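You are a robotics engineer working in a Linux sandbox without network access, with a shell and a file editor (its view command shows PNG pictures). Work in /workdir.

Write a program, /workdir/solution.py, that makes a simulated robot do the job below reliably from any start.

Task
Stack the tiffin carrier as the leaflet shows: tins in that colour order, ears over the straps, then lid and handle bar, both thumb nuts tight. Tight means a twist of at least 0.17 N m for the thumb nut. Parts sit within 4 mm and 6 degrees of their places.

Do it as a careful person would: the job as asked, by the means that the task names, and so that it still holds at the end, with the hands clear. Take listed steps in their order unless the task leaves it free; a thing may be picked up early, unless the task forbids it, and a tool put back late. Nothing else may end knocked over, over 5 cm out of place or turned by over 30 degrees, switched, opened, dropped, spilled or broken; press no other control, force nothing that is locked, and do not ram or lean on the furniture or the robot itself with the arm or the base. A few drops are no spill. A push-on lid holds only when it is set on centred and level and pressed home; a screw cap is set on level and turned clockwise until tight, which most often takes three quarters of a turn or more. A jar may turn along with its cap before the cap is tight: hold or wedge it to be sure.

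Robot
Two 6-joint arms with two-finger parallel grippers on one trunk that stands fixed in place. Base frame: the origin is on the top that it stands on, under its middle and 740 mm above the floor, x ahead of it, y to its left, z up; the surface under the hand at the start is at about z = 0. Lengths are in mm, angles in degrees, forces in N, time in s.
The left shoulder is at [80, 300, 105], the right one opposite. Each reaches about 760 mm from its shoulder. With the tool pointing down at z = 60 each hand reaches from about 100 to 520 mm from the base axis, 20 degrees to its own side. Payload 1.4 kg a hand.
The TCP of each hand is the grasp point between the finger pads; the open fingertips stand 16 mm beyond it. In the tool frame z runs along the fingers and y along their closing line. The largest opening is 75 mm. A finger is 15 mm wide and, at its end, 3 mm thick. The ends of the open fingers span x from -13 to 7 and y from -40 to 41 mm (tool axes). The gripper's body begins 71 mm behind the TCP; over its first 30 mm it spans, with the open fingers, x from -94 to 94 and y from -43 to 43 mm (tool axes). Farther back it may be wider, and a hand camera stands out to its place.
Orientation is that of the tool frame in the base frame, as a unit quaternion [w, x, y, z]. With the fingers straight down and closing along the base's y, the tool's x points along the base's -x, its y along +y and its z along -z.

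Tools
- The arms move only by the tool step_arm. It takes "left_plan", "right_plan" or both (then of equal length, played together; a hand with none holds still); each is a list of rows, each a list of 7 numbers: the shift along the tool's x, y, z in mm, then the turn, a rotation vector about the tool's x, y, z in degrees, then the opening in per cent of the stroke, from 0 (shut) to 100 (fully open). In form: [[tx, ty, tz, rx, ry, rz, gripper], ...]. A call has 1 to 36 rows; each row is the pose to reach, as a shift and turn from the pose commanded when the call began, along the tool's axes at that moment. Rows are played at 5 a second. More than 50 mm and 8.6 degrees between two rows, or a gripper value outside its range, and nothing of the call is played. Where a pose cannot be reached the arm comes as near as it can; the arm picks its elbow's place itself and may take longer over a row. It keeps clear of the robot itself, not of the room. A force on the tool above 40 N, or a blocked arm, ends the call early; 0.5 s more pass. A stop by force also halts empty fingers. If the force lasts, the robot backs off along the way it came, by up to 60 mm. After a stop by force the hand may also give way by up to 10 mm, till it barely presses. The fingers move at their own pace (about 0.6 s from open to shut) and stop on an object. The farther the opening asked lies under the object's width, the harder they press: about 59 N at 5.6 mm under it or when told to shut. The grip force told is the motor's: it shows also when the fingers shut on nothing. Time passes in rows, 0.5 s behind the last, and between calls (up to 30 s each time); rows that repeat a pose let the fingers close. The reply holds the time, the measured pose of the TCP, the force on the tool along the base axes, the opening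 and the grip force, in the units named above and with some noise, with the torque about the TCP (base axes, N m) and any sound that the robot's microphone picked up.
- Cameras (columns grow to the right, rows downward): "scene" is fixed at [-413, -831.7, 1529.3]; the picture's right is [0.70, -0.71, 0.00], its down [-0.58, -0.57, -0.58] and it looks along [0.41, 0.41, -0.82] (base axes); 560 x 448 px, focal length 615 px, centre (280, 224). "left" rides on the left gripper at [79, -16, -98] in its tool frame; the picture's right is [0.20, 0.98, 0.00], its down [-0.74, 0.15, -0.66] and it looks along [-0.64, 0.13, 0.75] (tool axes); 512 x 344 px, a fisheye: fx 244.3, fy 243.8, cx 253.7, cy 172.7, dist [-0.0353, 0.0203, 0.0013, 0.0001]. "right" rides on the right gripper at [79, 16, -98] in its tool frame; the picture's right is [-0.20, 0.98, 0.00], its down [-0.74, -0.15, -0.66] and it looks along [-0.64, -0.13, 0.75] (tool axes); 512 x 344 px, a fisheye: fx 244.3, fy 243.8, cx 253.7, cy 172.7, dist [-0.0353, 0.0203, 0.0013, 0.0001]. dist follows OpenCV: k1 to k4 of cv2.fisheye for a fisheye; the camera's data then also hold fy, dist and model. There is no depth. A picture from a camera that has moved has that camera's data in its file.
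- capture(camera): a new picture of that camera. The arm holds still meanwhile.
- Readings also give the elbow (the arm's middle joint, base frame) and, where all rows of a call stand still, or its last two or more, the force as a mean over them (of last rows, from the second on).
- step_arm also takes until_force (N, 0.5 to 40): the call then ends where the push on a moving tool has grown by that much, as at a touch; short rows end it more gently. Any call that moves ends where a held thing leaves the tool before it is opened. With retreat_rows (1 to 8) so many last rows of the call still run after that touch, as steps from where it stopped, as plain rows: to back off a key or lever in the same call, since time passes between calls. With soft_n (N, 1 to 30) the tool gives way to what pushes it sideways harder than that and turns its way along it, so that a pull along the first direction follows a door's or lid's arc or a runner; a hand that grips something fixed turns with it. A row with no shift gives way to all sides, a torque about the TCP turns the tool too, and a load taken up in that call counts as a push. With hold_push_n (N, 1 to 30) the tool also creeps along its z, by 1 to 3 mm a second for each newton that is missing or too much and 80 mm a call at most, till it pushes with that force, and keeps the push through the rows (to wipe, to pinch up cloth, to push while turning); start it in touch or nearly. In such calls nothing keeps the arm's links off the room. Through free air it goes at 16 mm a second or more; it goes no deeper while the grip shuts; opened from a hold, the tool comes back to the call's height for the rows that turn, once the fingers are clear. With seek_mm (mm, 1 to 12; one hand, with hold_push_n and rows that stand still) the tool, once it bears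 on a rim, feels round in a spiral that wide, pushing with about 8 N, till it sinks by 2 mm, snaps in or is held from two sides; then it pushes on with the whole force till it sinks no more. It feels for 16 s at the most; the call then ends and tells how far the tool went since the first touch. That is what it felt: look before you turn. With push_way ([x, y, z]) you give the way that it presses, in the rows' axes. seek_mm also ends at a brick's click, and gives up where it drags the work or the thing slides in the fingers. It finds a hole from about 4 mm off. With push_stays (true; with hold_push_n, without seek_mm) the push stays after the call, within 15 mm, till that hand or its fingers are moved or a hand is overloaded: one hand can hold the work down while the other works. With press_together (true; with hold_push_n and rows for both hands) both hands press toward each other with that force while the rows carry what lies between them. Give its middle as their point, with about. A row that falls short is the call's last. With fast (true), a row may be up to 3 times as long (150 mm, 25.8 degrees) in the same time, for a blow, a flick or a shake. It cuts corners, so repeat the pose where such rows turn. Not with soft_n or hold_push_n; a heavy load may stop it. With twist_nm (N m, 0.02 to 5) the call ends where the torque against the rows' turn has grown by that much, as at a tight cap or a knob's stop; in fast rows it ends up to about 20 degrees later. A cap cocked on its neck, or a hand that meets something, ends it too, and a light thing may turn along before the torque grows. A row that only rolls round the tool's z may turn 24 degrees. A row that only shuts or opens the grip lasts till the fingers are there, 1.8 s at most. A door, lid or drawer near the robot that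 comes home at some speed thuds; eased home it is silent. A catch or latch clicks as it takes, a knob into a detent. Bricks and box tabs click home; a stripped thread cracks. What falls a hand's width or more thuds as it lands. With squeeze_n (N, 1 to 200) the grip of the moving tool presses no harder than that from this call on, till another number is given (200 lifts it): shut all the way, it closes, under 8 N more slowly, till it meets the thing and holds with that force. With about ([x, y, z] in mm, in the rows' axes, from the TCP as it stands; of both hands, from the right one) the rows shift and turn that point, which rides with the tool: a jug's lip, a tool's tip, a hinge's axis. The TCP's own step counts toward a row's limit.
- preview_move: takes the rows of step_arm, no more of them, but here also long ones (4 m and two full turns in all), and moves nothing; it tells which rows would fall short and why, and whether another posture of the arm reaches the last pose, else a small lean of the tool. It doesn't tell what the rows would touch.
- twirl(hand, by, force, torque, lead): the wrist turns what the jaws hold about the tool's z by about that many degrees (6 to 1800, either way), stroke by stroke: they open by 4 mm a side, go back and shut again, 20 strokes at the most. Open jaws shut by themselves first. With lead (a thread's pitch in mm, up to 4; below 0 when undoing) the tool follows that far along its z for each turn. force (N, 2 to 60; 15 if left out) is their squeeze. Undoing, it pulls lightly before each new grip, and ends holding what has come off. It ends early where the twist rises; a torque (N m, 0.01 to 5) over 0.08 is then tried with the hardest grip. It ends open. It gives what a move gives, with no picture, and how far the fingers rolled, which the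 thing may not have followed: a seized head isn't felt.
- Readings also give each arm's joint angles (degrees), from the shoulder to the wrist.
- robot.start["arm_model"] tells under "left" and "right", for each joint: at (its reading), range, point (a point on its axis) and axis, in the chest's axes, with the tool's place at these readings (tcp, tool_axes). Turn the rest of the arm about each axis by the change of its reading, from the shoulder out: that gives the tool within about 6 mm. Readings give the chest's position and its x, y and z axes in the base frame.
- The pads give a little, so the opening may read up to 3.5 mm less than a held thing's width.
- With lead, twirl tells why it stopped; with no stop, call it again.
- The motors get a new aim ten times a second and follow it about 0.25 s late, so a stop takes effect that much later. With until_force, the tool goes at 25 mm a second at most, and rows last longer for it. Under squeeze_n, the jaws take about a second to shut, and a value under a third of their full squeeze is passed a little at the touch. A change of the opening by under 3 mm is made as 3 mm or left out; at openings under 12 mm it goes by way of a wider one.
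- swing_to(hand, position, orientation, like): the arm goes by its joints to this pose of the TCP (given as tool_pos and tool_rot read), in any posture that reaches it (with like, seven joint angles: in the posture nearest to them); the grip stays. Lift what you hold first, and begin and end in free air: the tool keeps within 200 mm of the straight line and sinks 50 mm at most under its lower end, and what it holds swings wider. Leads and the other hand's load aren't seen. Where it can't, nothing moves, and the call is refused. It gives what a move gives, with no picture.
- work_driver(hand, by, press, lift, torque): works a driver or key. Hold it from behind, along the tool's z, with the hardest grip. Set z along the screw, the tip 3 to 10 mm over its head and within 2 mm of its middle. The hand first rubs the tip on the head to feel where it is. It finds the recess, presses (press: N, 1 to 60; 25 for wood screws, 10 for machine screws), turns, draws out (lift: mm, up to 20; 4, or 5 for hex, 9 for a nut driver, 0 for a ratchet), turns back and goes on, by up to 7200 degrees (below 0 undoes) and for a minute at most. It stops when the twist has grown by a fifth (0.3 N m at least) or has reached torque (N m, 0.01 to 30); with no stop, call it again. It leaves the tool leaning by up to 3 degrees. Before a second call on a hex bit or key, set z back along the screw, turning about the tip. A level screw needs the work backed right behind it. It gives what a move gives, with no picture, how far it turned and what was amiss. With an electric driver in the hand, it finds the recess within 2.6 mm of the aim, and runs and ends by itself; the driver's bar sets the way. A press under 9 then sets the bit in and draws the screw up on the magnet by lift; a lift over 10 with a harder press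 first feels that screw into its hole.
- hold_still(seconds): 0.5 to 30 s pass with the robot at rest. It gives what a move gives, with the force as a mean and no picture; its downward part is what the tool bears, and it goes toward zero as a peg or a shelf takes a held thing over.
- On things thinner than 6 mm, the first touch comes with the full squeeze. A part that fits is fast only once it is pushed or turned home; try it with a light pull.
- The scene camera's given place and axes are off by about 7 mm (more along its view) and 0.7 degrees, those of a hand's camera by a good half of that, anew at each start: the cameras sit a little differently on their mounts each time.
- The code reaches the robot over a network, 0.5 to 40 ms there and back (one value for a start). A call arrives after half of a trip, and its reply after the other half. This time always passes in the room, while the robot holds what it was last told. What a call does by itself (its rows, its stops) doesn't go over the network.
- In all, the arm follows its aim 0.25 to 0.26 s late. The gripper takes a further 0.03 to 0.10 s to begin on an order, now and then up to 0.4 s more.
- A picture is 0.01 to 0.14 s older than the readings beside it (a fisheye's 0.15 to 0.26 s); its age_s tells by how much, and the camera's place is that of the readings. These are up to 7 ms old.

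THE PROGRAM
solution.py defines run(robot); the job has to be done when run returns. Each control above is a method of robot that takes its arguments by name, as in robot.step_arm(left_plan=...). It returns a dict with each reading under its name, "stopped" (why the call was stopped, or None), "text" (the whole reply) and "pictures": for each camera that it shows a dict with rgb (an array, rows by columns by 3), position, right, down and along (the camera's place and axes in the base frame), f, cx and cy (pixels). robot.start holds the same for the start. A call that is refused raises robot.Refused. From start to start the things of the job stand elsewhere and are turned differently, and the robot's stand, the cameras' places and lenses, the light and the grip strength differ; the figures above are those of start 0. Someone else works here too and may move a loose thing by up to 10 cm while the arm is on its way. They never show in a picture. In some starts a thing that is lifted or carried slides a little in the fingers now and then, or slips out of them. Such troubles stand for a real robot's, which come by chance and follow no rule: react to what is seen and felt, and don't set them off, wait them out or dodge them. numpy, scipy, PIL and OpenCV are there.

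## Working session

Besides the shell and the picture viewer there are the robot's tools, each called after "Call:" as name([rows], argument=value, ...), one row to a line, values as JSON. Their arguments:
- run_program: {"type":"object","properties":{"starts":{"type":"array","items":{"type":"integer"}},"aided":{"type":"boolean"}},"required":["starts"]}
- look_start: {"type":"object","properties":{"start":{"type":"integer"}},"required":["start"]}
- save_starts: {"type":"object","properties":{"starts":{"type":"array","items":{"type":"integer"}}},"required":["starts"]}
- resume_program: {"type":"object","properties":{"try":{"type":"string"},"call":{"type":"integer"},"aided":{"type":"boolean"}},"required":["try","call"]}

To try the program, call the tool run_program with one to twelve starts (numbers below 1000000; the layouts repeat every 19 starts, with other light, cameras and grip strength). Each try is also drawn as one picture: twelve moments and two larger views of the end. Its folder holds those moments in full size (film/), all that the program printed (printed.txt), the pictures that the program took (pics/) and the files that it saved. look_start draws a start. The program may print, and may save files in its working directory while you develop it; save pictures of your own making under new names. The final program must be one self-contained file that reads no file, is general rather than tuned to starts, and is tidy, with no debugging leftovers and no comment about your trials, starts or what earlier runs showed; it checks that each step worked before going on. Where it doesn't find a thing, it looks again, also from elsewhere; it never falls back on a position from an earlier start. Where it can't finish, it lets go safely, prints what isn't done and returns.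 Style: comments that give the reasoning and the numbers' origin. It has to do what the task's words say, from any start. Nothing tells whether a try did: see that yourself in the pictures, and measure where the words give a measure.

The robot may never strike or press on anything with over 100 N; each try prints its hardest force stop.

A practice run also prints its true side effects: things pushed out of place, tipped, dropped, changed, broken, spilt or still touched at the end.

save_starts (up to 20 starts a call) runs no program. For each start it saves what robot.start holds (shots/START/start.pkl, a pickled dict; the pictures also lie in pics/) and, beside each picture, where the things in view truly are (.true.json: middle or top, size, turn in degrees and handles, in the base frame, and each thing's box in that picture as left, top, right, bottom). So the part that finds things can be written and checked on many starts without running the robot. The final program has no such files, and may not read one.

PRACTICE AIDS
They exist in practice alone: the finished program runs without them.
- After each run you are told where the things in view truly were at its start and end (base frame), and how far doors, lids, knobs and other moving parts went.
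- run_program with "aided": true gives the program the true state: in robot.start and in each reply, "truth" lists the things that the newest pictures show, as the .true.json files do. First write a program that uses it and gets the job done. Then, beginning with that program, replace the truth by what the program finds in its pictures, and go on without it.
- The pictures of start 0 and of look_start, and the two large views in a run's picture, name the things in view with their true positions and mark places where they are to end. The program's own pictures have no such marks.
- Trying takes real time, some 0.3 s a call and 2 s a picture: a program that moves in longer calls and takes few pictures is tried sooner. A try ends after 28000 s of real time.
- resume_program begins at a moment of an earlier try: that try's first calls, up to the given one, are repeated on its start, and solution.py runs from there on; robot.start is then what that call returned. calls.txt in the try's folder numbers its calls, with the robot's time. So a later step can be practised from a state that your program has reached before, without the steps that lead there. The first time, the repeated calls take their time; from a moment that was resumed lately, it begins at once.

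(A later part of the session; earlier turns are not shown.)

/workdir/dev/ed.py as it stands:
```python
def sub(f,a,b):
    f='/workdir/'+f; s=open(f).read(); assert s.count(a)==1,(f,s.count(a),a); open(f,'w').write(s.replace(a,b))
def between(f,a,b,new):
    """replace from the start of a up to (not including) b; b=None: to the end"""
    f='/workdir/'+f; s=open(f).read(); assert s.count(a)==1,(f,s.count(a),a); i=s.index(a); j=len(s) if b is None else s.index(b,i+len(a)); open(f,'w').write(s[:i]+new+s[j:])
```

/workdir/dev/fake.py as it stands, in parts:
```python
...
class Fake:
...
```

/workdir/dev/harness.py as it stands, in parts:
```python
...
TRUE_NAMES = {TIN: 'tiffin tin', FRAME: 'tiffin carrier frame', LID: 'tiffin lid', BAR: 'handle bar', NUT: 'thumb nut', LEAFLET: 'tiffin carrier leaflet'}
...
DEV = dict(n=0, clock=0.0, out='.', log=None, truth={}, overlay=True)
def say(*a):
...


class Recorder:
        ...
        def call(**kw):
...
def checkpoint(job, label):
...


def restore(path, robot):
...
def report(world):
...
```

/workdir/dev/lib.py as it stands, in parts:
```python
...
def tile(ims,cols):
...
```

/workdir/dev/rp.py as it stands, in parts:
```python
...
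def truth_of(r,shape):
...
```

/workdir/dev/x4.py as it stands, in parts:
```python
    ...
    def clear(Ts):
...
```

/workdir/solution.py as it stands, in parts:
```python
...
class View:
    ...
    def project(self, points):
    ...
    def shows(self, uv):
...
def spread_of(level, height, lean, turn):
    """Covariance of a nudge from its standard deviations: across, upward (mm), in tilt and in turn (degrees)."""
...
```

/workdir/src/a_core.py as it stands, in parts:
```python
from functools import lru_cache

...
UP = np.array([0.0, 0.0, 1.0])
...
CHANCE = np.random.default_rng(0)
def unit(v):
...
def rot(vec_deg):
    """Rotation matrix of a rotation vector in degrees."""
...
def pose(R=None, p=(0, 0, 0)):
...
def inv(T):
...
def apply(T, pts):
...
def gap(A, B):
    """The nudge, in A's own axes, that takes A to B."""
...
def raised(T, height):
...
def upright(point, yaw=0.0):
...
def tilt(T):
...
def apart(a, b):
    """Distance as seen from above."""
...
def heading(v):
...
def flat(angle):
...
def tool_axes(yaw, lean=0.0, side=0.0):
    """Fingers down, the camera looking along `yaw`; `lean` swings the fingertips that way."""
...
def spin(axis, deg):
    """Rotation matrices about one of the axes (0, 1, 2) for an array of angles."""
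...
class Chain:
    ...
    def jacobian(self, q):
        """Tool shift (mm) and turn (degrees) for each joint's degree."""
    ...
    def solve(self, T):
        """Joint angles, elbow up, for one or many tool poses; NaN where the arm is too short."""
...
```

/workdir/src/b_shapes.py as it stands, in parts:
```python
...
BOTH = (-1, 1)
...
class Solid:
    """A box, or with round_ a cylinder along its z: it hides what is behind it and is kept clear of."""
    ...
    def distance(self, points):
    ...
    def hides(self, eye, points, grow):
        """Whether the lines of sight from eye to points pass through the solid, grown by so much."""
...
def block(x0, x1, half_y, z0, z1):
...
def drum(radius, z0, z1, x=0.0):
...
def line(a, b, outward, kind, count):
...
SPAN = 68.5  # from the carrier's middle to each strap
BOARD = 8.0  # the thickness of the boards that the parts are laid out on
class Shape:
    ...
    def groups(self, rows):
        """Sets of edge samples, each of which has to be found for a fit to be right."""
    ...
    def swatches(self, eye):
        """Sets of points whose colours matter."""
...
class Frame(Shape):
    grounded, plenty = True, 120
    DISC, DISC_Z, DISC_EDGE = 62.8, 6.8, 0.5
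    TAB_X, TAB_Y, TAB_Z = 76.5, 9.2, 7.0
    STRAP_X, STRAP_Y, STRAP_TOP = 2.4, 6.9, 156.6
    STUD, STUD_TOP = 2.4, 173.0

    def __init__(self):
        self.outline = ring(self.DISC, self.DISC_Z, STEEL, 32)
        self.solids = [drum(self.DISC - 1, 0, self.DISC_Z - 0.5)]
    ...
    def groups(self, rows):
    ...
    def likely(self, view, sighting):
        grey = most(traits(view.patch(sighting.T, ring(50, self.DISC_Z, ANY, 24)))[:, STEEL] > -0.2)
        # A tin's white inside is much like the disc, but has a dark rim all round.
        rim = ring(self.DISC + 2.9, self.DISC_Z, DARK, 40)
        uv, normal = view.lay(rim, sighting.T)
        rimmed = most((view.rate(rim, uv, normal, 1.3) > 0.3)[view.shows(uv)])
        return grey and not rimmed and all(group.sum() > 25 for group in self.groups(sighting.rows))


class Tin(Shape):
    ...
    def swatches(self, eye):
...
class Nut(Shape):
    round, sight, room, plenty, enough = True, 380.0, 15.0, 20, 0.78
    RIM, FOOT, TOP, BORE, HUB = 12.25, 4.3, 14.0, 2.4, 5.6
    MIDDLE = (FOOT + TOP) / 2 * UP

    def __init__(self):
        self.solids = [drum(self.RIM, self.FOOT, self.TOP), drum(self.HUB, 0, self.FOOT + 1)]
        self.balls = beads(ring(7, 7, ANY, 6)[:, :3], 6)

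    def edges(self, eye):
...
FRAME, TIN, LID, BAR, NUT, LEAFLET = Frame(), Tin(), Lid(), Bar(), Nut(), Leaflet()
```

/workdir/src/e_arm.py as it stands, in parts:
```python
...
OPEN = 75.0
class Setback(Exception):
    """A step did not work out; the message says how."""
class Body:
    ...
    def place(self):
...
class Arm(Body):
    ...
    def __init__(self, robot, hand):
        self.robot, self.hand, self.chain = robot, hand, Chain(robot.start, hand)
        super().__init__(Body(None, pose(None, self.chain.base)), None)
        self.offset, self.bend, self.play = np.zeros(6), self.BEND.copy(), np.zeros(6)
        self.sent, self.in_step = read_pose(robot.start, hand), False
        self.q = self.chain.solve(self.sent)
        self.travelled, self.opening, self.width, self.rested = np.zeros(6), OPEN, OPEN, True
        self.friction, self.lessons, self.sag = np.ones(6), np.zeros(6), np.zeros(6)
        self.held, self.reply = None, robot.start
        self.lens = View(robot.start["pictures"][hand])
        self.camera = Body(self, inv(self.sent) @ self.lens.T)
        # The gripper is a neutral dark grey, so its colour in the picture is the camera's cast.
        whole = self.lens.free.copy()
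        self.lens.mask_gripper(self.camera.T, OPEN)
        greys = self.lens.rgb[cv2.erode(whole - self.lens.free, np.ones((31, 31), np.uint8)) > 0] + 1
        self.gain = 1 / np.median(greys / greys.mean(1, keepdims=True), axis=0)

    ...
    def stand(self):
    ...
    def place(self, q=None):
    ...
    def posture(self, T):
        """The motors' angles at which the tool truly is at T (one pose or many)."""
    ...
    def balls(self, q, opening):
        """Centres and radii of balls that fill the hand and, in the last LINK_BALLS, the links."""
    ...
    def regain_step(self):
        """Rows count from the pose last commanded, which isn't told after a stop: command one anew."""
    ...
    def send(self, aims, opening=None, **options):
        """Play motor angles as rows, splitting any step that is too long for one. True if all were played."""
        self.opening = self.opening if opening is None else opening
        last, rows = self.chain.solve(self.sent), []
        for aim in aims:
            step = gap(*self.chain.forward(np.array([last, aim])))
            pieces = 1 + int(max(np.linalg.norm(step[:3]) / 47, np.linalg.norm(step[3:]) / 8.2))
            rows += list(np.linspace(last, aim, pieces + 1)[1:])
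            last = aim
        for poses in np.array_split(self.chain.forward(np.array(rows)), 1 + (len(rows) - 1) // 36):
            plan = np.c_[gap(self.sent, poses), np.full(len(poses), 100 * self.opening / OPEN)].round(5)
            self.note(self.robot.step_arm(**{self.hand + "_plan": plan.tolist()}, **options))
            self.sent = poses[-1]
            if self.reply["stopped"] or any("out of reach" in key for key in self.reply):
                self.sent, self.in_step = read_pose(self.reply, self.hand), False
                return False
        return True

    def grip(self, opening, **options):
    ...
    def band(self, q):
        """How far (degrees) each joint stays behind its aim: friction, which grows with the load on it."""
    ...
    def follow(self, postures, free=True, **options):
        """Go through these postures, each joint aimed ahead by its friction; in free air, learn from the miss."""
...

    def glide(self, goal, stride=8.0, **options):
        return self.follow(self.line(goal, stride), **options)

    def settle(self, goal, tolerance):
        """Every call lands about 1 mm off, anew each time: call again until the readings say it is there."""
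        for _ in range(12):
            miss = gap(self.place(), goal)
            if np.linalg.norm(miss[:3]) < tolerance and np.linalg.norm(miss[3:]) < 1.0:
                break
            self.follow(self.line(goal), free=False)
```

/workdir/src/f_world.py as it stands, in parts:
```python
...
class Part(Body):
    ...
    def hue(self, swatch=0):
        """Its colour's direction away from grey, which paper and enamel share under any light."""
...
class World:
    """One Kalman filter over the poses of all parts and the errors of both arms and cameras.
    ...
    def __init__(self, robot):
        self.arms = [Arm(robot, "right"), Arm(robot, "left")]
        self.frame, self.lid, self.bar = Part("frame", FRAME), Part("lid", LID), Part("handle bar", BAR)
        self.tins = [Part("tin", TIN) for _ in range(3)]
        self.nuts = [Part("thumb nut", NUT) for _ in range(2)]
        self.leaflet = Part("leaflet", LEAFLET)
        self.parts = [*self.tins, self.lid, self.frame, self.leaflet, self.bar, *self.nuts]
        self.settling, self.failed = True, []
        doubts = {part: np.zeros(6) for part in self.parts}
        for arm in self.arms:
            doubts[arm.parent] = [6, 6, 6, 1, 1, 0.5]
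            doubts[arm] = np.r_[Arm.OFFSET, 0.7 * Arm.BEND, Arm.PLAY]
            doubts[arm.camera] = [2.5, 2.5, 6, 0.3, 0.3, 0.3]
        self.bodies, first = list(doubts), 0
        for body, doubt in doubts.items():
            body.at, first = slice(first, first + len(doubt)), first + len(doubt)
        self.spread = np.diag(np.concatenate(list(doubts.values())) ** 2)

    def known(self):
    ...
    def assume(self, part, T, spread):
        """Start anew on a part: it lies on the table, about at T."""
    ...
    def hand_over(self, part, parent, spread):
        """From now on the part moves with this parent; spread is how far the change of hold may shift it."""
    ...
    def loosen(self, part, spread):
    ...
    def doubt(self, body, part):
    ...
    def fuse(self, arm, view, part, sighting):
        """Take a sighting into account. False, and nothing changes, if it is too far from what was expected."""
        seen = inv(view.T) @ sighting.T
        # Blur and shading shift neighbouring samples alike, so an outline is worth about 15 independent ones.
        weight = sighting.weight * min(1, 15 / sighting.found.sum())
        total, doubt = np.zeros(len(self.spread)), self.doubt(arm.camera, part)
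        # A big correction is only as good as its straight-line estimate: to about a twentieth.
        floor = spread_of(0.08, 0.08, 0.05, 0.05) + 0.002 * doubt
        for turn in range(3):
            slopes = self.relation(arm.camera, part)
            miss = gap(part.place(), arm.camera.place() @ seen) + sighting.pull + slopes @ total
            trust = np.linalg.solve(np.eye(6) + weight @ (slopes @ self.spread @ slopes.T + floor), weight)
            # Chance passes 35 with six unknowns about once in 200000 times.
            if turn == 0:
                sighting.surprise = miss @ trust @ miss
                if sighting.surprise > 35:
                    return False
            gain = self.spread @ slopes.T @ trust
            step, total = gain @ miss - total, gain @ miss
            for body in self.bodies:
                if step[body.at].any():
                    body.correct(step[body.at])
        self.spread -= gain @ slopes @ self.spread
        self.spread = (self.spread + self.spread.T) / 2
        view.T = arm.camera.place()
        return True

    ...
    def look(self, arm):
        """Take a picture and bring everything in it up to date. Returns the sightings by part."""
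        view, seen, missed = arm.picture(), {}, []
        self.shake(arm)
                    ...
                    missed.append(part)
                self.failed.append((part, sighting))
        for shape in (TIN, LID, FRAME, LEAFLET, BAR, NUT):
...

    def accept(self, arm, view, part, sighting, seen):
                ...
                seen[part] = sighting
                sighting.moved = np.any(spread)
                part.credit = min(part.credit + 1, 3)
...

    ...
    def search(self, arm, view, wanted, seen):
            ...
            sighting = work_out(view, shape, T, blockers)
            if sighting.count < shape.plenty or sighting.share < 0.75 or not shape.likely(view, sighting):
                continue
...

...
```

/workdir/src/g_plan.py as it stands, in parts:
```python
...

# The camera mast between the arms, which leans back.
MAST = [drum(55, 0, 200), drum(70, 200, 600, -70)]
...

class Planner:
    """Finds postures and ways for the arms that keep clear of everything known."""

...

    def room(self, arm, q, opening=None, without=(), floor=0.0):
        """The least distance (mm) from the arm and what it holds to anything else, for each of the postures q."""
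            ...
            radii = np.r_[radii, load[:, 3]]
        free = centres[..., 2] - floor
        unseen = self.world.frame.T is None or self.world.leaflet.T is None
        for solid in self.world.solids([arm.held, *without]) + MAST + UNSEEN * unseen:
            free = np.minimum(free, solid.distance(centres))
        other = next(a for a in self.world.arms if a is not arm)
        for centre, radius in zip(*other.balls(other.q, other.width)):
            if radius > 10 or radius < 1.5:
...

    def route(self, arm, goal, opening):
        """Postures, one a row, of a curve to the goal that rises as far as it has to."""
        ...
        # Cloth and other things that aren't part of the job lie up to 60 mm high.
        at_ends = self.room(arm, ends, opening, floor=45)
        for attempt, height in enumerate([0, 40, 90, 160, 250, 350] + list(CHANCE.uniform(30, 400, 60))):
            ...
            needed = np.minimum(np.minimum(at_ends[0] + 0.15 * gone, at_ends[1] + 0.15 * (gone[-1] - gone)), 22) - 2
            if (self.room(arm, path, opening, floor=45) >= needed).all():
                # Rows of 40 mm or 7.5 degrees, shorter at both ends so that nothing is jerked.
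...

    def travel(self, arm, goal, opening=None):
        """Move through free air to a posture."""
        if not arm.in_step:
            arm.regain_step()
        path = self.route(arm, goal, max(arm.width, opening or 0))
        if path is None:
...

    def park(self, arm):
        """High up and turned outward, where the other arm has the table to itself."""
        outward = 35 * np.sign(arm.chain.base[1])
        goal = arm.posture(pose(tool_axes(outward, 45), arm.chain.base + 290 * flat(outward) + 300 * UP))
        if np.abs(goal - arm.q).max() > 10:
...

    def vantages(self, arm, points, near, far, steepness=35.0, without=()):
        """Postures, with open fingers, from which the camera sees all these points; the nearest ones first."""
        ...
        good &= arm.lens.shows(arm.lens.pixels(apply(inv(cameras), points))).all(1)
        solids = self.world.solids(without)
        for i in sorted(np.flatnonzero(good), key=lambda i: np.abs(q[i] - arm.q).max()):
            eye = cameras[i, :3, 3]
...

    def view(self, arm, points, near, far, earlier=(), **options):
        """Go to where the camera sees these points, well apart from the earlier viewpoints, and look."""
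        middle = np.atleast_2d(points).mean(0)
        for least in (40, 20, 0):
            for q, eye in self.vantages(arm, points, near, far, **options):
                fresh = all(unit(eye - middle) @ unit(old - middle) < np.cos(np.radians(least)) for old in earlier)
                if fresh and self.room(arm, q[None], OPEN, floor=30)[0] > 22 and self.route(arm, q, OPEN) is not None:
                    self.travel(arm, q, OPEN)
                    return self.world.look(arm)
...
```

```bash
cd /workdir && python3 - <<'E'
exec(open('dev/ed.py').read())
f='src/b_shapes.py'
sub(f,"grounded, plenty = True, 120","grounded, sight, plenty, enough = True, 470.0, 110, 0.52")
sub(f,"all(group.sum() > 25 for group in self.groups(sighting.rows))","self.groups(sighting.rows)[0].sum() > 40")
sub(f,"20, 0.78","20, 0.72")
f='src/f_world.py'
sub(f,"sighting.share < 0.75","sighting.share < shape.enough + 0.1")
sub(f,"                self.failed.append((part, sighting))","                self.failed.append((part, sighting))  # dev")
sub(f,"        self.settling, self.failed = True, []","        self.settling, self.view = True, None\n        self.failed = []  # dev")
sub(f,"sighting.moved = np.any(spread)","sighting.moved = np.any(spread)  # dev")
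sub(f,'''            if turn == 0:
                sighting.surprise = miss @ trust @ miss
                if sighting.surprise > 35:
                    return False
''','''            if turn == 0: sighting.surprise = miss @ trust @ miss  # dev
            if turn == 0 and miss @ trust @ miss > 35:
                return False
''')
f='src/e_arm.py'
sub(f,"self.travelled, self.opening, self.width, self.rested = np.zeros(6), OPEN, OPEN, True","self.travelled, self.opening, self.width = np.zeros(6), OPEN, OPEN")
sub(f,'''        self.opening = self.opening if opening is None else opening
''','''        if not self.in_step:
            self.regain_step()
        self.opening = self.opening if opening is None else opening
''')
between(f,'    def glide(self',None,'''    def glide(self, goal, stride=8.0, **options):
        if not self.follow(self.line(goal, stride), **options):
            raise Setback("the %s arm stopped (%s)" % (self.hand, self.reply["stopped"] or "out of reach"))

    def settle(self, goal, tolerance):
        """Every call lands about 1 mm off, anew each time: call again until the readings say it is there."""
        for calls in range(12):
            miss = gap(self.place(), goal)
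            if np.linalg.norm(miss[:3]) < tolerance and np.linalg.norm(miss[3:]) < 1.0:
                break
            self.glide(goal, free=False)
        say("settle", calls, miss)  # dev

    # ---- finer than a call lands
    #
    # A joint that is aimed at where it stands stays there, as friction swallows the scatter of the call. So a held
    # part is first edged into place above its goal, and then lowered by the shoulder alone.

    def landing(self, goal, points):
        """Where the shoulder alone would bring these points of the held part, against the part being at goal.

        Returns the shoulder's angle to go; the misses that would be left, in goal's axes: of the points (mm), then of
        the part's tilt (degrees); and how each joint's degree changes them.
        """
        parts = inv(goal) @ self.place(self.q + 0.1 * np.vstack([np.zeros(6), np.eye(6)])) @ self.held.T
        off = np.concatenate([apply(parts, points) - points, np.degrees(parts[:, None, :3, 2] - UP)], axis=1)
        off[1:] = (off[1:] - off[0]) / 0.1
        shoulder = -off[:, :-1, 2].mean(1) / off[2, :-1, 2].mean()
        off = off + shoulder[:, None, None] * off[2]
        return shoulder[0], off[0], off[1:]

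    def per_degree(self):
        """How far (mm) a degree of the shoulder lowers the hand."""
        return -self.chain.jacobian(self.q)[2, 1]

    def aim(self, goal, points, slack, hover):
        """Edge the held part, hovering so high, to where it would land within slack. Returns how far off it began."""
        scale = np.vstack([np.tile([*slack, 1.5], (len(points), 1)), [2.5] * 3])
        stuck, errors = np.zeros(6), []
        for _ in range(25):
            shoulder, miss, slopes = self.landing(goal, points)
            height = shoulder * self.per_degree()
            errors.append(np.linalg.norm(miss / scale, axis=1).max())
            if errors[-1] < 1 and abs(height - hover) < 3:
                break
            # The wrist's joints are the ones to use: their steps are the finest at the tool.
            A = (slopes / scale).reshape(6, -1)
            step = -np.linalg.solve(A @ A.T + 0.8 * np.diag([30, 1e3, 10, 1, 1, 1]), A @ (miss / scale).ravel())
            step[1] = (height - hover) / self.per_degree() * (abs(height - hover) > 2)
            way, before = np.clip(step / 0.1, -1, 1), self.q
            if not self.send([self.q + self.sag + step + (0.8 * self.band(self.q) + stuck) * way]):
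                raise Setback("the %s arm stopped (%s)" % (self.hand, self.reply["stopped"] or "out of reach"))
            stuck = np.where(np.abs(self.q - before) < 0.03, np.minimum(stuck + 0.06 * np.abs(way), 0.4), 0)
        say("aim", np.round(errors, 1).tolist(), "h %.1f" % height)  # dev
        return errors[0] if len(errors) > 1 else 0.0

    def dip(self, depth):
        """Lower the hand by the shoulder alone, or raise it."""
        shoulder = np.sign(depth) * self.band(self.q)[1] + depth / self.per_degree() * np.array([0.4, 0.75, 1])
        if not self.send(self.q + self.sag + np.outer(shoulder, np.eye(6)[1])):
            raise Setback("the %s arm stopped (%s)" % (self.hand, self.reply["stopped"] or "out of reach"))
''')
f='src/g_plan.py'
between(f,"# The camera mast","class Planner",'''# The camera mast between the arms, which leans back, and the corner that the table stands in: its walls are
# half a metre or more to the left, and right behind the leaflet's stand.
FIXTURES = [drum(55, 0, 200), drum(70, 200, 600, -70), Solid([0, 1490, 0], [1000] * 3), Solid([1670, 0, 0], [1000] * 3)]
# All that the two tall things may take up, as long as they haven't been seen.
UNSEEN = {"frame": block(130, 900, 900, 0, 180),
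          "leaflet": block(0, LEAFLET.HIGH, 900, -100, 0).moved(upright([465, 0, 0]) @ LEAFLET.SHEET)}


''')
sub(f,"without=(), floor=0.0):","without=(), floor=BOARD):")
between(f,"        free = centres[..., 2] - floor","            free = np.minimum(free, solid",'''        # The fingertips have to come nearer to the table than anything else.
        free = centres[..., 2] - floor + 12 * (radii < 3)
        unseen = [UNSEEN[part.name] for part in self.world.parts if part.T is None and part.name in UNSEEN]
        for solid in self.world.solids([arm.held, *without]) + FIXTURES + unseen:
''')
sub(f,"at_ends = self.room(arm, ends, opening, floor=45)","at_ends = self.room(arm, ends, opening, floor=55)")
sub(f,"opening, floor=45) >= needed","opening, floor=55) >= needed")
sub(f,'''        if not arm.in_step:
            arm.regain_step()
''','')
sub(f,'''        outward = 35 * np.sign(arm.chain.base[1])
        goal = arm.posture(pose(tool_axes(outward, 45), arm.chain.base + 290 * flat(outward) + 300 * UP))''','''        outward = 15 if arm.hand == "left" else -40
        goal = arm.posture(pose(tool_axes(outward, 45), arm.chain.base + 270 * flat(outward) + 300 * UP))''')
sub(f,'''            for q, eye in self.vantages(arm, points, near, far, **options):
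                fresh = all(unit(eye - middle) @ unit(old - middle) < np.cos(np.radians(least)) for old in earlier)
                if fresh and self.room(arm, q[None], OPEN, floor=30)[0] > 22 and self.route(arm, q, OPEN) is not None:
''','''            for q, eye in self.vantages(arm, points, near, far, **options):
                fresh = all(unit(eye - middle) @ unit(old - middle) < np.cos(np.radians(least)) for old in earlier)
                if fresh and self.route(arm, q, OPEN) is not None:
''')
sub(f,'''        solids = self.world.solids(without)
''','''        good[np.flatnonzero(good)[500:]] = False
        good[good] = self.room(arm, q[good], OPEN, floor=40) > 22
        solids = self.world.solids(without)
''')
sub(f,'''        middle = np.atleast_2d(points).mean(0)
''','''        middle = np.atleast_2d(points).mean(0)
''')
open('src/g_plan.py','a').write('''
    def best(self, arm, stations, cost, opening, without):
        """The index of the best of many plans, or None. Each station holds one tool pose for each plan."""
        q = arm.posture(np.array(stations))
        margin = arm.chain.margin(q).min(0)
        # Near a joint's limit nothing is left to correct with, and with the wrist far over the joints line up.
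        merit = np.minimum(margin, 12) - cost - np.nan_to_num(np.abs(q[..., 4]).max(0) / 25) ** 2
        able = np.flatnonzero(margin > 4)
        able = able[np.argsort(-merit[able])]
        for batch in np.array_split(able, 1 + len(able) // 250) if len(able) else ():
            room = np.min([self.room(arm, station[batch], opening, without) for station in q], axis=0)
            if room.max() > 3:
                chosen = np.argmax(np.where(room > 3, merit[batch] + 1.5 * np.minimum(room, 12), -np.inf))
                say("best", arm.hand[0], len(able), "room %.1f margin %.1f cost %.1f" % (room[chosen], margin[batch[chosen]], cost[batch[chosen]]), q[-1, batch[chosen]].round())  # dev
                return batch[chosen]
        return None
''')
open('src/h_hand.py','w').write('''

# ---------------------------------------------------------------- taking and setting down

LIFT = 45.0  # a part is approached from, and lifted to, this height above its place
WIDTHS = {TIN: 2 * TIN.WIRE, LID: 2 * LID.KNOB, BAR: 2 * BAR.GRIP, NUT: 2 * NUT.RIM}


def holds(shape, count, any_lean=False):
    """Random ways to hold a part, as tool poses in its frame, and how awkward each is.

    The fingers close level, and may lean about their closing line. At 22 degrees their tapered ends point straight
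    down; beyond -25 the gripper and beyond 45 the camera comes down to the table.
    """
    yaw, side = CHANCE.uniform(-180, 180, count), np.zeros(count)
    lean = CHANCE.uniform(*((-60, 80) if any_lean else (-20, 45)), count)
    half_turn = CHANCE.choice([0, 180], count)
    if shape is TIN:
        # By its wall, 40 degrees or more from the ears: it is wider than the hand opens.
        around = CHANCE.uniform(40, 140, count) * CHANCE.choice(BOTH, count)
        yaw, on_pad, on_part = around + 90 + half_turn, [-2, 0, -1], spin(2, around) @ [TIN.RIM, 0, TIN.RIM_Z]
    elif shape is BAR:
        yaw, side, on_pad, on_part = half_turn, CHANCE.uniform(-30, 30, count), [0, 0, 5], BAR.GRIP_Z * UP
    else:
        on_pad, on_part = [1, 0, 12], NUT.MIDDLE if shape is NUT else (LID.KNOB_TOP - 4.5) * UP
    axes = tool_axes(yaw, lean, side)
    return pose(axes, on_part - axes @ on_pad), ((lean - 22) / 12) ** 2 + (side / 10) ** 2


class Handling(Planner):
    """Finding, taking and setting down loose parts."""

    def __init__(self, world):
        super().__init__(world)
        self.level_spots = []

    def alone(self, arm):
        self.park(self.other(arm))
        return arm

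    def nearer(self, point):
        return min(self.world.arms, key=lambda arm: apart(arm.chain.base, point))

    def find(self, part, near):
        """Look over the table, from near a point outward, until the part is known."""
        spots = np.mgrid[140:560:40, -520:460:40, 10:11].reshape(3, -1).T.astype(float)
        worth, eyes = np.exp(-apart(spots, near) / 150), []
        for _ in range(16):
            if part.T is not None:
                return
            middle = spots[np.argmax((apart(spots[:, None], spots) < 90) @ worth)]
            self.view(self.alone(self.nearer(middle)), middle, 240, 340, eyes[-2:], steepness=45)
            view = self.world.view
            eyes.append(view.T[:3, 3])
            shown = view.shows(view.project(spots)) & (np.linalg.norm(spots - eyes[-1], axis=1) < 0.9 * part.shape.sight)
            for solid in self.world.solids():
                shown &= ~solid.hides(eyes[-1], spots, 0)
            worth *= np.where(shown, 0.3, 1) * np.where(apart(spots, middle) < 90, 0.6, 1)
        if part.T is None:
            raise Setback("the %s is nowhere to be seen" % part.name)

    def examine(self, part, near):
        """Look at a loose part from close by until two looks from different sides agree on how it lies."""
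        eyes, agreed = [], 0
        for _ in range(8):
            self.find(part, near)
            near, before = part.middle(), part.place()
            arm = self.alone(self.nearer(near))
            reach = (130, 190) if part.shape is NUT else (200, 280)
            seen = self.view(arm, apply(before, part.shape.balls[:, :3] * [2 if part.shape is NUT else 0.7] * 1), *reach,
                             eyes[-2:], without=[part])
            eyes.append(arm.camera.middle())
            same = part in seen and tilt(inv(before) @ part.place()) < 8 and apart(part.middle(), near) < 4
            agreed = agreed + 1 if same else int(part in seen)
            if agreed >= 2:
                return
        raise Setback("it isn't clear how the %s lies" % part.name)

    def plan_hold(self, arm, part, uses=()):
        """A hold by which this arm can take the part and bring it to each of `uses`, and the turn to give it there."""
        count = 6000
        tools, cost = holds(part.shape, count, any_lean=part.shape is NUT and not uses)
        turns = upright(0 * UP, CHANCE.uniform(0, 360, count) if part.shape.round else CHANCE.choice([0, 180], count))
        taken = part.place() @ tools
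        if part.shape is NUT:
            # Both fingers have to come equally near to the table, however it lies.
            cost = cost + (taken[:, 2, 1] / 0.04) ** 2
        stations = [taken, raised(taken, LIFT)] + [use @ turns @ tools for use in uses]
        index = self.best(arm, stations, cost, WIDTHS[part.shape] + 20, [part])
        return None if index is None else (tools[index], turns[index])

    def take(self, arm, part, uses=()):
        """Pick up a part. Returns the turn about its axis with which it can be brought to `uses`."""
        world, width = self.world, WIDTHS[part.shape]
        for _ in range(4):
            plan, before = self.plan_hold(arm, part, uses), part.place()
            if plan is None:
                raise Setback("the %s hand can't take the %s where it lies" % (arm.hand, part.name))
            hold, turn = plan
            self.travel(arm, arm.posture(raised(before @ hold, LIFT)), width + 20)
            # Someone may have moved it while the arm was on its way.
            if part not in world.look(arm):
                raise Setback("the %s isn't where it was" % part.name)
            moved = gap(before, part.place())
            if np.linalg.norm(moved[:3]) < 6 and np.linalg.norm(moved[3:]) < 8:
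                break
        else:
            raise Setback("the %s doesn't lie still" % part.name)
        goal = part.place() @ hold
        arm.glide(raised(goal, 3))
        arm.settle(goal, 1.2 if part.shape.round else 2.0)
        arm.grip(0, squeeze_n=200)
        say("closed", part.name, arm.width, arm.reply[arm.hand + "_finger_force"], gap(goal, arm.place()))  # dev
        # The pads give by up to 3.5 mm.
        if width - 4.5 < arm.width < width + 4:
            world.hand_over(part, arm, spread_of(1.5, 1, 2, 0 if part.shape.round else 3))
            was = part.T  # dev
            arm.glide(raised(goal, LIFT))
            if self.sees_load(arm):
                say("in hand", gap(was, part.T), np.sqrt(world.doubt(arm, part).diagonal()), "sag", arm.sag)  # dev
                return turn
            arm.glide(raised(goal, 1))
        self.let_go(arm, None, width)
        raise Setback("the %s didn't come along" % part.name)

    def sees_load(self, arm):
        """Look at the held part, which may have slid in the fingers."""
        for spread in (spread_of(0.2, 0.2, 0.2, 0.1), spread_of(3, 3, 6, 3)):
            self.world.loosen(arm.held, spread)
            if arm.held in self.world.look(arm):
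                return True
        return False

    def let_go(self, arm, parent, width):
        """Open just enough, and rise clear."""
        arm.grip(width + 14)
        if arm.held:
            self.world.hand_over(arm.held, parent, spread_of(1.5, 1.5, 2, 1))
        arm.sag = np.zeros(6)
        arm.glide(raised(arm.place(), 35), free=False)

    def set_down(self, arm, spots):
        """Stand the held part on the first of these spots that will do."""
        part, count = arm.held, 1500
        # A nut that was taken lying on its rim can't be brought quite upright; from under 30 degrees it falls on its hub.
        tip = CHANCE.uniform(-28, 28, count) * (part.shape is NUT)
        closing = unit(part.T[1, :3] * [1, 1, 0])
        turned = pose(spin(2, CHANCE.uniform(0, 360, count)) @ rot(np.outer(tip, closing)),
                      np.outer(NUT.HUB * np.abs(np.sin(np.radians(tip))), UP))
        for spot in spots:
            places = upright(spot) @ turned
            if min(solid.distance(spot + 12 * UP) for solid in self.world.solids([part])) < 30:
                continue
            tools = places @ inv(part.T)
            index = self.best(arm, [raised(tools, 10), raised(tools, LIFT)], np.abs(tip), arm.width + 14, ())
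            if index is not None:
                break
        else:
            raise Setback("there is no place to set the %s down" % part.name)
        self.travel(arm, arm.posture(raised(tools[index], LIFT)))
        self.sees_load(arm)
        goal = places[index] @ inv(part.T)
        arm.glide(raised(goal, 6))
        arm.glide(raised(goal, -1.5), 3, free=False)
        self.let_go(arm, None, WIDTHS[part.shape])
        say("set down", spot, tip[index])  # dev
        self.world.assume(part, upright(spot, heading(places[index][:3, 0])), spread_of(3, 1, 1, 3))
        self.world.look(arm)
''')
sub('src/g_plan.py','''        other = next(a for a in self.world.arms if a is not arm)
''','''        other = self.other(arm)
''')
sub('src/g_plan.py','''    def room(self''','''    def other(self, arm):
        return next(other for other in self.world.arms if other is not arm)

    def room(self''')
open('src/i_job.py','w').write('''

# ---------------------------------------------------------------- the job

# Heights of the parts' undersides in the finished carrier. Each tin's foot sinks 3 mm into the rim below it.
TIN_SEATS = [7.0, 49.0, 91.0]
LID_SEAT, BAR_SEAT = 130.0, FRAME.STRAP_TOP
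NUT_SEAT = BAR_SEAT + BAR.TOP
HOVER = 5.0
NUDGED = spread_of(0.7, 0.05, 0.05, 0.5)  # how far a touch may shift the frame, which stands loose


class Job(Handling):
    """The steps of the leaflet. The right arm assembles; the left one brings what lies too far away."""

    def __init__(self, robot):
        super().__init__(World(robot))
        self.right, self.left = self.world.arms
        self.order = None

    def survey(self):
        """Look over the table with both hands' cameras, which also tells how far off the arms' readings are."""
        world = self.world
        for arm in world.arms:
            arm.glide(pose(tool_axes(0, 40), arm.middle() + [-20, 0, 150]), 30)
        for arm, spots in ((self.right, [(340, -150), (330, -330), (230, -330), (330, 20), (340, -150)]),
                           (self.left, [(330, 100), (380, 230), (280, 60)])):
            eyes = []
            for spot in spots:
                self.view(self.alone(arm), [*spot, 20], 280, 380, eyes[-1:], steepness=45)
                eyes.append(arm.camera.middle())
        for part in world.parts:
            self.find(part, [350, 200 if part.shape in (BAR, NUT) else -150, 0])
        world.settling = False
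        self.level_spots = [part.middle() for part in world.tins]

    def read_leaflet(self):
        """Put the tins in the order of the coloured bands in the drawing of the finished carrier."""
        leaflet, eyes = self.world.leaflet, []
        for _ in range(4):
            leaflet.tints = {}
            bands = apply(leaflet.place(), np.vstack(LEAFLET.swatches(None)))
            self.view(self.alone(self.right), bands, 200, 340, eyes, steepness=20, without=[leaflet])
            eyes.append(self.right.camera.middle())
            if len(leaflet.tints) == 3 and all(tin.tints for tin in self.world.tins):
                orders = list(permutations(self.world.tins))
                fits = np.array([[tin.hue() @ leaflet.hue(i) for i, tin in enumerate(order)] for order in orders])
                say("order", fits.min(1))  # dev
                if fits.min(1).max() > 0.8:
                    self.order = orders[np.argmax(fits.min(1))]
                    return
        raise Setback("the leaflet's colours can't be matched to the tins")

    def bring(self, part, seat, heights):
        """Get the part into the right hand and above the frame. Returns its seat, turned as the hold needs it."""
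        frame = self.world.frame
        for _ in range(4):
            uses = [frame.place() @ raised(seat, height) for height in heights]
            if tilt(part.place()) < 10 and self.plan_hold(self.alone(self.right), part, uses):
                break
            # Where a tin stood, the board is level and known in height; take the spot that both arms reach best.
            arm = self.alone(self.nearer(part.middle()))
            self.take(arm, part)
            self.set_down(arm, sorted(self.level_spots, key=lambda spot: apart(spot, self.other(self.nearer(spot)).chain.base)))
        seat = seat @ self.take(self.alone(self.right), part, uses)
        self.travel(self.right, self.right.posture(self.tool_at(raised(seat, heights[-1]))))
        return seat

    def tool_at(self, place):
        """The tool's pose that has the held part at this place on the frame."""
        return self.world.frame.place() @ place @ inv(self.right.held.T)

    def on_frame(self, part):
        return inv(self.world.frame.place()) @ part.place()

    def watch(self):
        if not self.sees_load(self.right):
            raise Setback("the %s is no longer in the hand" % self.right.held.name)

    def mate(self, meeting, points, slack, depth=4.5):
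        """Start the held part onto the frame. At `meeting` these points of it just reach what they go over.

        The arm gives by about 1 mm for each newton, so a miss presses with a few newtons only.
        """
        arm, frame, points = self.right, self.world.frame, np.array(points, float)
        for attempt in range(8):
            # After a miss the aim wanders outward on a spiral, in case the pictures mislead.
            aimed = upright(0.4 * np.sqrt(max(attempt - 1, 0)) * flat(137.5 * attempt)) @ meeting
            if attempt == 0:
                self.watch()
                arm.glide(self.tool_at(raised(aimed, HOVER + 1)), 4)
            for _ in range(5):
                self.watch()
                if arm.aim(frame.place() @ aimed, points, slack, HOVER) < 1.5:
                    break
            arm.dip(arm.landing(frame.place() @ aimed, points)[0] * arm.per_degree() + depth)
            say("dipped", (apply(inv(meeting) @ self.on_frame(arm.held), points) - points).ravel(), arm.reply["right_contact_force"])  # dev
            self.world.loosen(frame, NUDGED)
            self.watch()
            off = apply(inv(meeting) @ self.on_frame(arm.held), points) - points
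            say("  seen", off.ravel())  # dev
            if off[:, 2].max() < -2:
                return
            arm.dip(off[:, 2].min() - HOVER)
            self.world.loosen(frame, NUDGED)
        raise Setback("the %s doesn't go on" % arm.held.name)

    def lower(self, seat):
        """Slide the held part down onto its seat, press it home lightly, let go and see that it sits."""
        arm, part, frame = self.right, self.right.held, self.world.frame
        top = arm.place()
        if self.on_frame(part)[2, 3] > seat[2, 3] + 15:
            arm.glide(self.tool_at(raised(seat, 8)), free=False)
            self.world.loosen(frame, 4 * NUDGED)
            self.watch()
            say("  near", gap(seat, self.on_frame(part)), arm.reply["right_contact_force"])  # dev
            arm.settle(self.tool_at(raised(seat, 8)), 1.2)
        arm.glide(self.tool_at(raised(seat, -4)), 3, free=False)
        self.world.loosen(frame, NUDGED)
        self.watch()
        say("  down", gap(seat, self.on_frame(part)), arm.reply["right_contact_force"])  # dev
        self.let_go(arm, frame, WIDTHS[part.shape])
        self.world.loosen(frame, NUDGED)
        self.world.look(arm)
        say("  sits", gap(seat, self.on_frame(part)))  # dev
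        if top[2, 3] > arm.middle()[2]:
            arm.glide(top, 25)

    def stack_tin(self, level):
        tin, z = self.order[level], TIN_SEATS[level]
        studs, straps = (top - TIN.EAR_FOOT - z for top in (FRAME.STUD_TOP, FRAME.STRAP_TOP))
        seat = self.bring(tin, upright(z * UP), [0, studs / 3, 2 * studs / 3, studs + 18])
        ears = [[s * SPAN, 0, TIN.EAR_FOOT] for s in BOTH]
        # An ear has 1 mm to spare on each side of a strap; along its slot, the stud leaves it 5 mm.
        self.mate(raised(seat, studs), ears, (0.45, 1.5))
        self.mate(raised(seat, straps), ears, (1.5, 0.45))
        self.lower(seat)

    def put_lid(self):
        seat = self.bring(self.world.lid, upright(LID_SEAT * UP), [0, 55])
        self.watch()
        self.lower(seat)

    def put_bar(self):
        studs = FRAME.STUD_TOP - BAR_SEAT
        seat = self.bring(self.world.bar, upright(BAR_SEAT * UP), [0, studs + 18])
        self.mate(raised(seat, studs), [[s * SPAN, 0, 0] for s in BOTH], (0.35, 0.35))
        self.lower(seat)
''')
E
cat > dev/build.sh <<'E'
#!/bin/sh
# usage: dev/build.sh [extra dev files]; without arguments builds the final program (lines ending in "# dev" dropped)
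cd /workdir
if [ $# -eq 0 ]; then cat src/*.py | grep -v '# dev$' > solution.py; else cat src/*.py dev/harness.py "$@" > solution.py; fi
python3 -m py_compile solution.py && wc -l solution.py
E
cat > dev/y2.py <<'E'

def run(robot):
    robot = Recorder(robot)
    if robot.start['clock'] > 0:
        job = restore(open('/workdir/dev/resume.txt').read().strip(), robot)
    else:
        job = Job(robot); job.done = 0
    steps = [job.survey, job.read_leaflet, lambda: job.stack_tin(0), lambda: job.stack_tin(1), lambda: job.stack_tin(2), job.put_lid, job.put_bar]
    try:
        while job.done < min(len(steps), 3):
            steps[job.done](); job.done += 1
            checkpoint(job, job.done)
    except Exception:
        say(traceback.format_exc()[-600:])
    report(job.world)
E
sed -i 's/^from functools import lru_cache/from functools import lru_cache\nfrom itertools import permutations/; /least_squares/d; /import ndimage/d' src/a_core.py
cat > dev/t6.py <<'E'
# dry run of planning on the kinematic fake with a perfect look
exec(open('/workdir/dev/lib.py').read()); exec(open('/workdir/dev/rp.py').read()); exec(open('/workdir/dev/fake.py').read())
def fake_job(n):
    rb=Fake(n); job=Job(rb); W=job.world
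    for shape in TRUE_NAMES:
        ts=sorted(truth_of(rb.start,shape),key=lambda x:(x[0][1,3]>-100,x[0][0,3]))
        for p,(T,t) in zip([p for p in W.parts if p.shape is shape],ts):
            if shape is LEAFLET: T=upright([*t['centre'][:2],0],t['yaw']+90)@upright([-95,0,0])
            if shape is NUT and t['tilt']>5: R=spin(0,-t['tilt']); T=pose(R,np.array(t['centre'])-R@[0,0,7])
            W.assume(p,T,spread_of(1,1,1,1))
    job.order=W.tins; job.level_spots=[p.middle() for p in W.tins]
    for a in W.arms: a.glide(pose(tool_axes(0,40),a.middle()+[-20,0,150]),30); a.friction*=1e-3
    return job
World.look=lambda s,a,*x,**k:{p:1 for p in s.known()}
_t=Handling.take
def take(s,arm,part,*a,**k): DEV['w']=WIDTHS[part.shape]; return _t(s,arm,part,*a,**k)
Handling.take=take
_r=Fake.r
def r(s):
    for h in s.w: s.w[h]=max(s.w[h],DEV.get('w',0))
    return _r(s)
Fake.r=r
DEV['out']='/tmp'
if __name__=='__main__':
  for n in map(int,sys.argv[1:]):
    job=fake_job(n); out=[]; say('=====',n)
    for name,step in (('t0',lambda: job.stack_tin(0)),('t1',lambda: job.stack_tin(1)),('t2',lambda: job.stack_tin(2)),('lid',job.put_lid),('bar',job.put_bar)):
        t=time.process_time(); c=job.right.robot.t
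        try: step(); out.append('%s %.0f/%.0fs'%(name,time.process_time()-t,job.right.robot.t-c))
        except Setback as e: out.append(name+' FAIL '+str(e)+' '+str([f.name for f in traceback.extract_tb(e.__traceback__)][2:])); break
    print(n,*out)
E
export OMP_NUM_THREADS=1 OPENBLAS_NUM_THREADS=1; python3 dev/t6.py 0 1 2 && head -30 /tmp/dev.txt | cut -c1-200
```

```text
0 t0 1/30s t1 1/23s t2 1/22s lid 1/17s bar 1/18s
1 t0 1/26s t1 2/26s t2 2/26s lid 1/18s bar 0/20s
2 t0 2/28s t1 1/22s t2 1/22s lid 1/17s bar 0/18s
0 0s ===== 0
0 0s best r 325 room 18.1 margin 10.1 cost 1.2 [ 14.00 -11.00   7.00 -12.00  32.00  63.00]
0 0s best r 349 room 12.0 margin 8.9 cost 0.5 [ 17.00  -9.00   5.00 -11.00  27.00  60.00]
0 0s settle 1 [-0.01  0.04 -0.01 -0.01 -0.00  0.00]
0 0s closed tin 2.64 0.2 [ 0.01 -0.04  0.01  0.01  0.00 -0.00]
0 0s in hand [ 0.00  0.00  0.00  0.00  0.00  0.00] [ 11.67  16.87  10.98   4.38   3.31   4.74] sag [ 0.00  0.00  0.00 -0.00  0.00  0.00]
0 0s aim [1.2, 0.5] h 4.3
0 0s dipped [-0.24  1.32 -6.07 -0.25  1.22 -5.01] [0.5, -0.2, -0.3]
0 0s   seen [-0.24  1.32 -6.07 -0.25  1.22 -5.01]
0 0s aim [2.6, 0.5] h 4.4
0 0s aim [0.5] h 4.4
0 0s dipped [-0.26  0.90 -6.03 -0.27  0.90 -5.01] [0.5, -0.2, -0.3]
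0 0s   seen [-0.26  0.90 -6.03 -0.27  0.90 -5.01]
0 0s   near [ 0.01 -0.04  7.97 -0.01 -0.00 -0.00] [0.5, -0.2, -0.3]
0 0s settle 0 [-0.02 -0.03 -0.01  0.01 -0.00 -0.00]
0 0s   down [ 0.01 -0.04 -4.03 -0.01 -0.00 -0.00] [0.5, -0.2, -0.3]
0 0s   sits [ 0.01 -0.04 -4.03 -0.01 -0.00 -0.00]
0 0s best r 270 room 15.4 margin 16.7 cost 1.1 [ 18.00 -13.00  10.00 -19.00  28.00  50.00]
0 0s best r 330 room 12.3 margin 13.1 cost 0.6 [ 19.00 -11.00   7.00 -15.00  26.00  52.00]
0 0s settle 1 [-0.05  0.01 -0.00 -0.00 -0.01  0.00]
0 0s closed tin 2.64 0.2 [ 0.05 -0.01  0.00  0.00  0.01 -0.00]
0 0s in hand [ 0.00  0.00  0.00  0.00  0.00  0.00] [ 16.22  11.95  11.51   3.61   4.03   4.83] sag [ 0.00  0.00  0.00 -0.00  0.00  0.00]
0 0s aim [1.3, 0.5] h 4.4
0 0s dipped [-0.27  1.30 -6.04 -0.28  1.17 -4.86] [0.5, -0.2, -0.3]
0 0s   seen [-0.27  1.30 -6.04 -0.28  1.17 -4.86]
0 0s aim [2.6, 0.5] h 4.5
0 0s aim [0.5] h 4.5
0 0s dipped [-0.30  0.88 -6.00 -0.30  0.88 -4.86] [0.5, -0.2, -0.3]
0 0s   seen [-0.30  0.88 -6.00 -0.30  0.88 -4.86]
0 0s   near [ 0.01 -0.03  7.98 -0.01 -0.00 -0.00] [0.5, -0.2, -0.3]
```

```bash
cd /workdir && python3 - <<'E'
exec(open('dev/ed.py').read())
sub('src/i_job.py',"arm.glide(self.tool_at(raised(aimed, HOVER + 1)), 4)","arm.glide(arm.above(self.tool_at(aimed), HOVER + 1), 4)")
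sub('src/e_arm.py','''    def aim(self''','''    def above(self, T, height):
        """The pose from which the shoulder alone lowers the tool to T."""
        return self.place(self.posture(T) - np.eye(6)[1] * height / self.per_degree())

    def aim(self''')
E
export OMP_NUM_THREADS=1 OPENBLAS_NUM_THREADS=1; (python3 dev/t6.py 3 4 5 6 7 8 9 10 & python3 dev/t6.py 11 12 13 14 15 16 17 18; wait) 2>&1 | cut -c1-250
```

```text
3 t0 2/26s t1 2/21s t2 2/20s lid 1/17s bar 1/17s
4 t0 2/26s t1 2/23s t2 2/23s lid 2/17s bar 0/19s
5 t0 2/25s t1 1/23s t2 1/21s lid 1/19s bar 1/19s
6 t0 1/25s t1 1/22s t2 2/21s lid 1/19s bar 1/18s
7 t0 2/24s t1 2/23s t2 1/22s lid 1/17s bar 1/17s
8 t0 1/26s t1 2/23s t2 1/21s lid 1/16s bar 0/18s
9 t0 2/26s t1 2/24s t2 1/22s lid 1/16s bar 0/17s
10 t0 2/26s t1 2/21s t2 1/20s lid 1/17s bar 0/17s
11 t0 1/25s t1 1/22s t2 2/21s lid 1/18s bar 1/17s
12 t0 2/26s t1 1/23s t2 1/22s lid 1/17s bar 2/41s
13 t0 2/26s t1 2/23s t2 2/20s lid 1/18s bar 1/18s
14 t0 1/25s t1 1/22s t2 1/21s lid 1/17s bar 2/41s
15 t0 2/25s t1 2/22s t2 2/21s lid 1/18s bar 1/20s
16 t0 2/27s t1 2/21s t2 2/21s lid 1/17s bar 1/17s
17 t0 1/25s t1 1/22s t2 2/21s lid 1/18s bar 0/20s
18 t0 1/25s t1 1/22s t2 1/21s lid 1/19s bar 1/20s
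```

```bash
cd /workdir && sed -i 's/min(len(steps), 3)/min(len(steps), 9)/' dev/y2.py && dev/build.sh dev/y2.py
```

```text
1907 solution.py
```

Call:
run_program(starts=[0,3,7], aided=true)

```text
start 0: the program ran to its end; ended at 591 s after 663 calls; force stops 0; side effects: none; picture: runs/013_start0/film.png
truly, at the start (base frame, mm): tiffin carrier frame middle [351.0, -191.0, 86.0], turned -84.0 degrees; tiffin tin middle [432.0, -391.0, 31.0], turned 103.0 degrees; tiffin tin middle [236.0, 26.0, 31.0], turned -97.0 degrees; tiffin tin middle [385.0, 7.0, 31.0], turned -97.0 degrees; tiffin lid middle [256.0, -385.0, 22.0], turned 64.0 degrees; handle bar middle [456.0, 129.0, 30.0], turned 162.0 degrees; thumb nut middle [330.0, 177.0, 15.0], turned 58.0 degrees; thumb nut middle [472.0, 192.0, 15.0], turned -29.0 degrees; parts board middle [344.0, -402.0, 4.0], turned -87.0 degrees; tiffin carrier leaflet middle [622.0, -220.0, 133.0], turned -90.0 degrees; parts board middle [318.0, 76.0, 4.0], turned -97.0 degrees; ribbon spool middle [667.0, 435.0, 15.0], turned 90.0 degrees; face towel middle [451.0, -608.0, 24.0], its own corners [[440.0, -542.0, 18.0], [481.0, -619.0, 3.0], [481.0, -547.0, 22.0], [351.0, -703.0, 4.0]], 24% lying open
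truly, at the end (base frame, mm): tiffin carrier frame middle [351.0, -192.0, 86.0], turned -83.0 degrees; tiffin tin middle [351.0, -191.0, 31.0], turned -83.0 degrees; tiffin tin middle [351.0, -192.0, 72.0], turned -82.0 degrees; tiffin tin middle [352.0, -192.0, 113.0], turned -83.0 degrees; tiffin lid middle [352.0, -191.0, 143.0], turned 115.0 degrees; handle bar middle [351.0, -191.0, 179.0], turned 98.0 degrees; thumb nut middle [330.0, 177.0, 15.0], turned 58.0 degrees; thumb nut middle [472.0, 192.0, 15.0], turned -29.0 degrees; tiffin carrier leaflet middle [622.0, -220.0, 133.0], turned -90.0 degrees; parts board middle [344.0, -402.0, 4.0], turned -87.0 degrees; parts board middle [318.0, 76.0, 4.0], turned -97.0 degrees; ribbon spool middle [667.0, 435.0, 15.0], turned 90.0 degrees

start 3: the program ran to its end; ended at 408 s after 424 calls; force stops 0; side effects: none; picture: runs/013_start3/film.png
truly, at the start (base frame, mm): tiffin carrier frame middle [404.0, -134.0, 86.0], turned -159.0 degrees; tiffin tin middle [410.0, -384.0, 31.0], turned 92.0 degrees; tiffin tin middle [251.0, 63.0, 31.0], turned -180.0 degrees; tiffin tin middle [411.0, 49.0, 31.0], turned -91.0 degrees; tiffin lid middle [232.0, -312.0, 22.0], turned 95.0 degrees; handle bar middle [339.0, 166.0, 30.0], turned -1.0 degrees; thumb nut middle [364.0, 258.0, 11.0], turned -27.0 degrees; thumb nut middle [430.0, 207.0, 15.0], turned -3.0 degrees; parts board middle [346.0, -338.0, 4.0], turned -90.0 degrees; parts board middle [338.0, 111.0, 4.0], turned -91.0 degrees; face towel middle [451.0, -558.0, 24.0], its own corners [[440.0, -492.0, 18.0], [481.0, -569.0, 3.0], [481.0, -497.0, 22.0], [351.0, -653.0, 4.0]], 24% lying open; tiffin carrier leaflet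 middle [626.0, -95.0, 133.0], turned -90.0 degrees
truly, at the end (base frame, mm): tiffin carrier frame middle [404.0, -134.0, 86.0], turned -159.0 degrees; tiffin tin middle [404.0, -134.0, 31.0], turned -159.0 degrees; tiffin tin middle [404.0, -134.0, 72.0], turned -159.0 degrees; tiffin tin middle [405.0, -134.0, 113.0], turned -158.0 degrees; tiffin lid middle [405.0, -133.0, 143.0], turned 160.0 degrees; handle bar middle [404.0, -134.0, 179.0], turned 21.0 degrees; thumb nut middle [364.0, 258.0, 11.0], turned -27.0 degrees; thumb nut middle [430.0, 207.0, 15.0], turned -3.0 degrees; tiffin carrier leaflet middle [626.0, -95.0, 133.0], turned -90.0 degrees; parts board middle [346.0, -338.0, 4.0], turned -90.0 degrees; parts board middle [338.0, 111.0, 4.0], turned -91.0 degrees

start 7: the program ran to its end; ended at 397 s after 415 calls; force stops 0; side effects: none; picture: runs/013_start7/film.png
truly, at the start (base frame, mm): tiffin carrier frame middle [413.0, -200.0, 86.0], turned 6.0 degrees; tiffin tin middle [400.0, -440.0, 31.0], turned 14.0 degrees; tiffin tin middle [253.0, 5.0, 31.0], turned -93.0 degrees; tiffin tin middle [403.0, -3.0, 31.0], turned -93.0 degrees; tiffin lid middle [223.0, -422.0, 22.0], turned 21.0 degrees; handle bar middle [335.0, 116.0, 30.0], turned -3.0 degrees; thumb nut middle [468.0, 201.0, 11.0], turned -140.0 degrees; thumb nut middle [489.0, 115.0, 10.0], turned -88.0 degrees; parts board middle [336.0, -385.0, 4.0], turned -85.0 degrees; tiffin carrier leaflet middle [619.0, -196.0, 133.0], turned -88.0 degrees; parts board middle [331.0, 61.0, 4.0], turned -93.0 degrees; ribbon spool middle [667.0, 435.0, 15.0], turned 90.0 degrees; face towel middle [451.0, -608.0, 24.0], its own corners [[440.0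, -542.0, 18.0], [481.0, -619.0, 3.0], [481.0, -547.0, 22.0], [351.0, -703.0, 4.0]], 24% lying open
truly, at the end (base frame, mm): tiffin carrier frame middle [413.0, -200.0, 86.0], turned 6.0 degrees; tiffin tin middle [413.0, -200.0, 31.0], turned 6.0 degrees; tiffin tin middle [413.0, -200.0, 72.0], turned -174.0 degrees; tiffin tin middle [413.0, -200.0, 113.0], turned -175.0 degrees; tiffin lid middle [414.0, -198.0, 143.0], turned 102.0 degrees; handle bar middle [413.0, -200.0, 179.0], turned 5.0 degrees; thumb nut middle [468.0, 201.0, 11.0], turned -140.0 degrees; thumb nut middle [489.0, 115.0, 10.0], turned -88.0 degrees; tiffin carrier leaflet middle [619.0, -196.0, 133.0], turned -88.0 degrees; parts board middle [336.0, -385.0, 4.0], turned -85.0 degrees; parts board middle [331.0, 61.0, 4.0], turned -93.0 degrees; ribbon spool middle [667.0, 435.0, 15.0], turned 90.0 degrees
```

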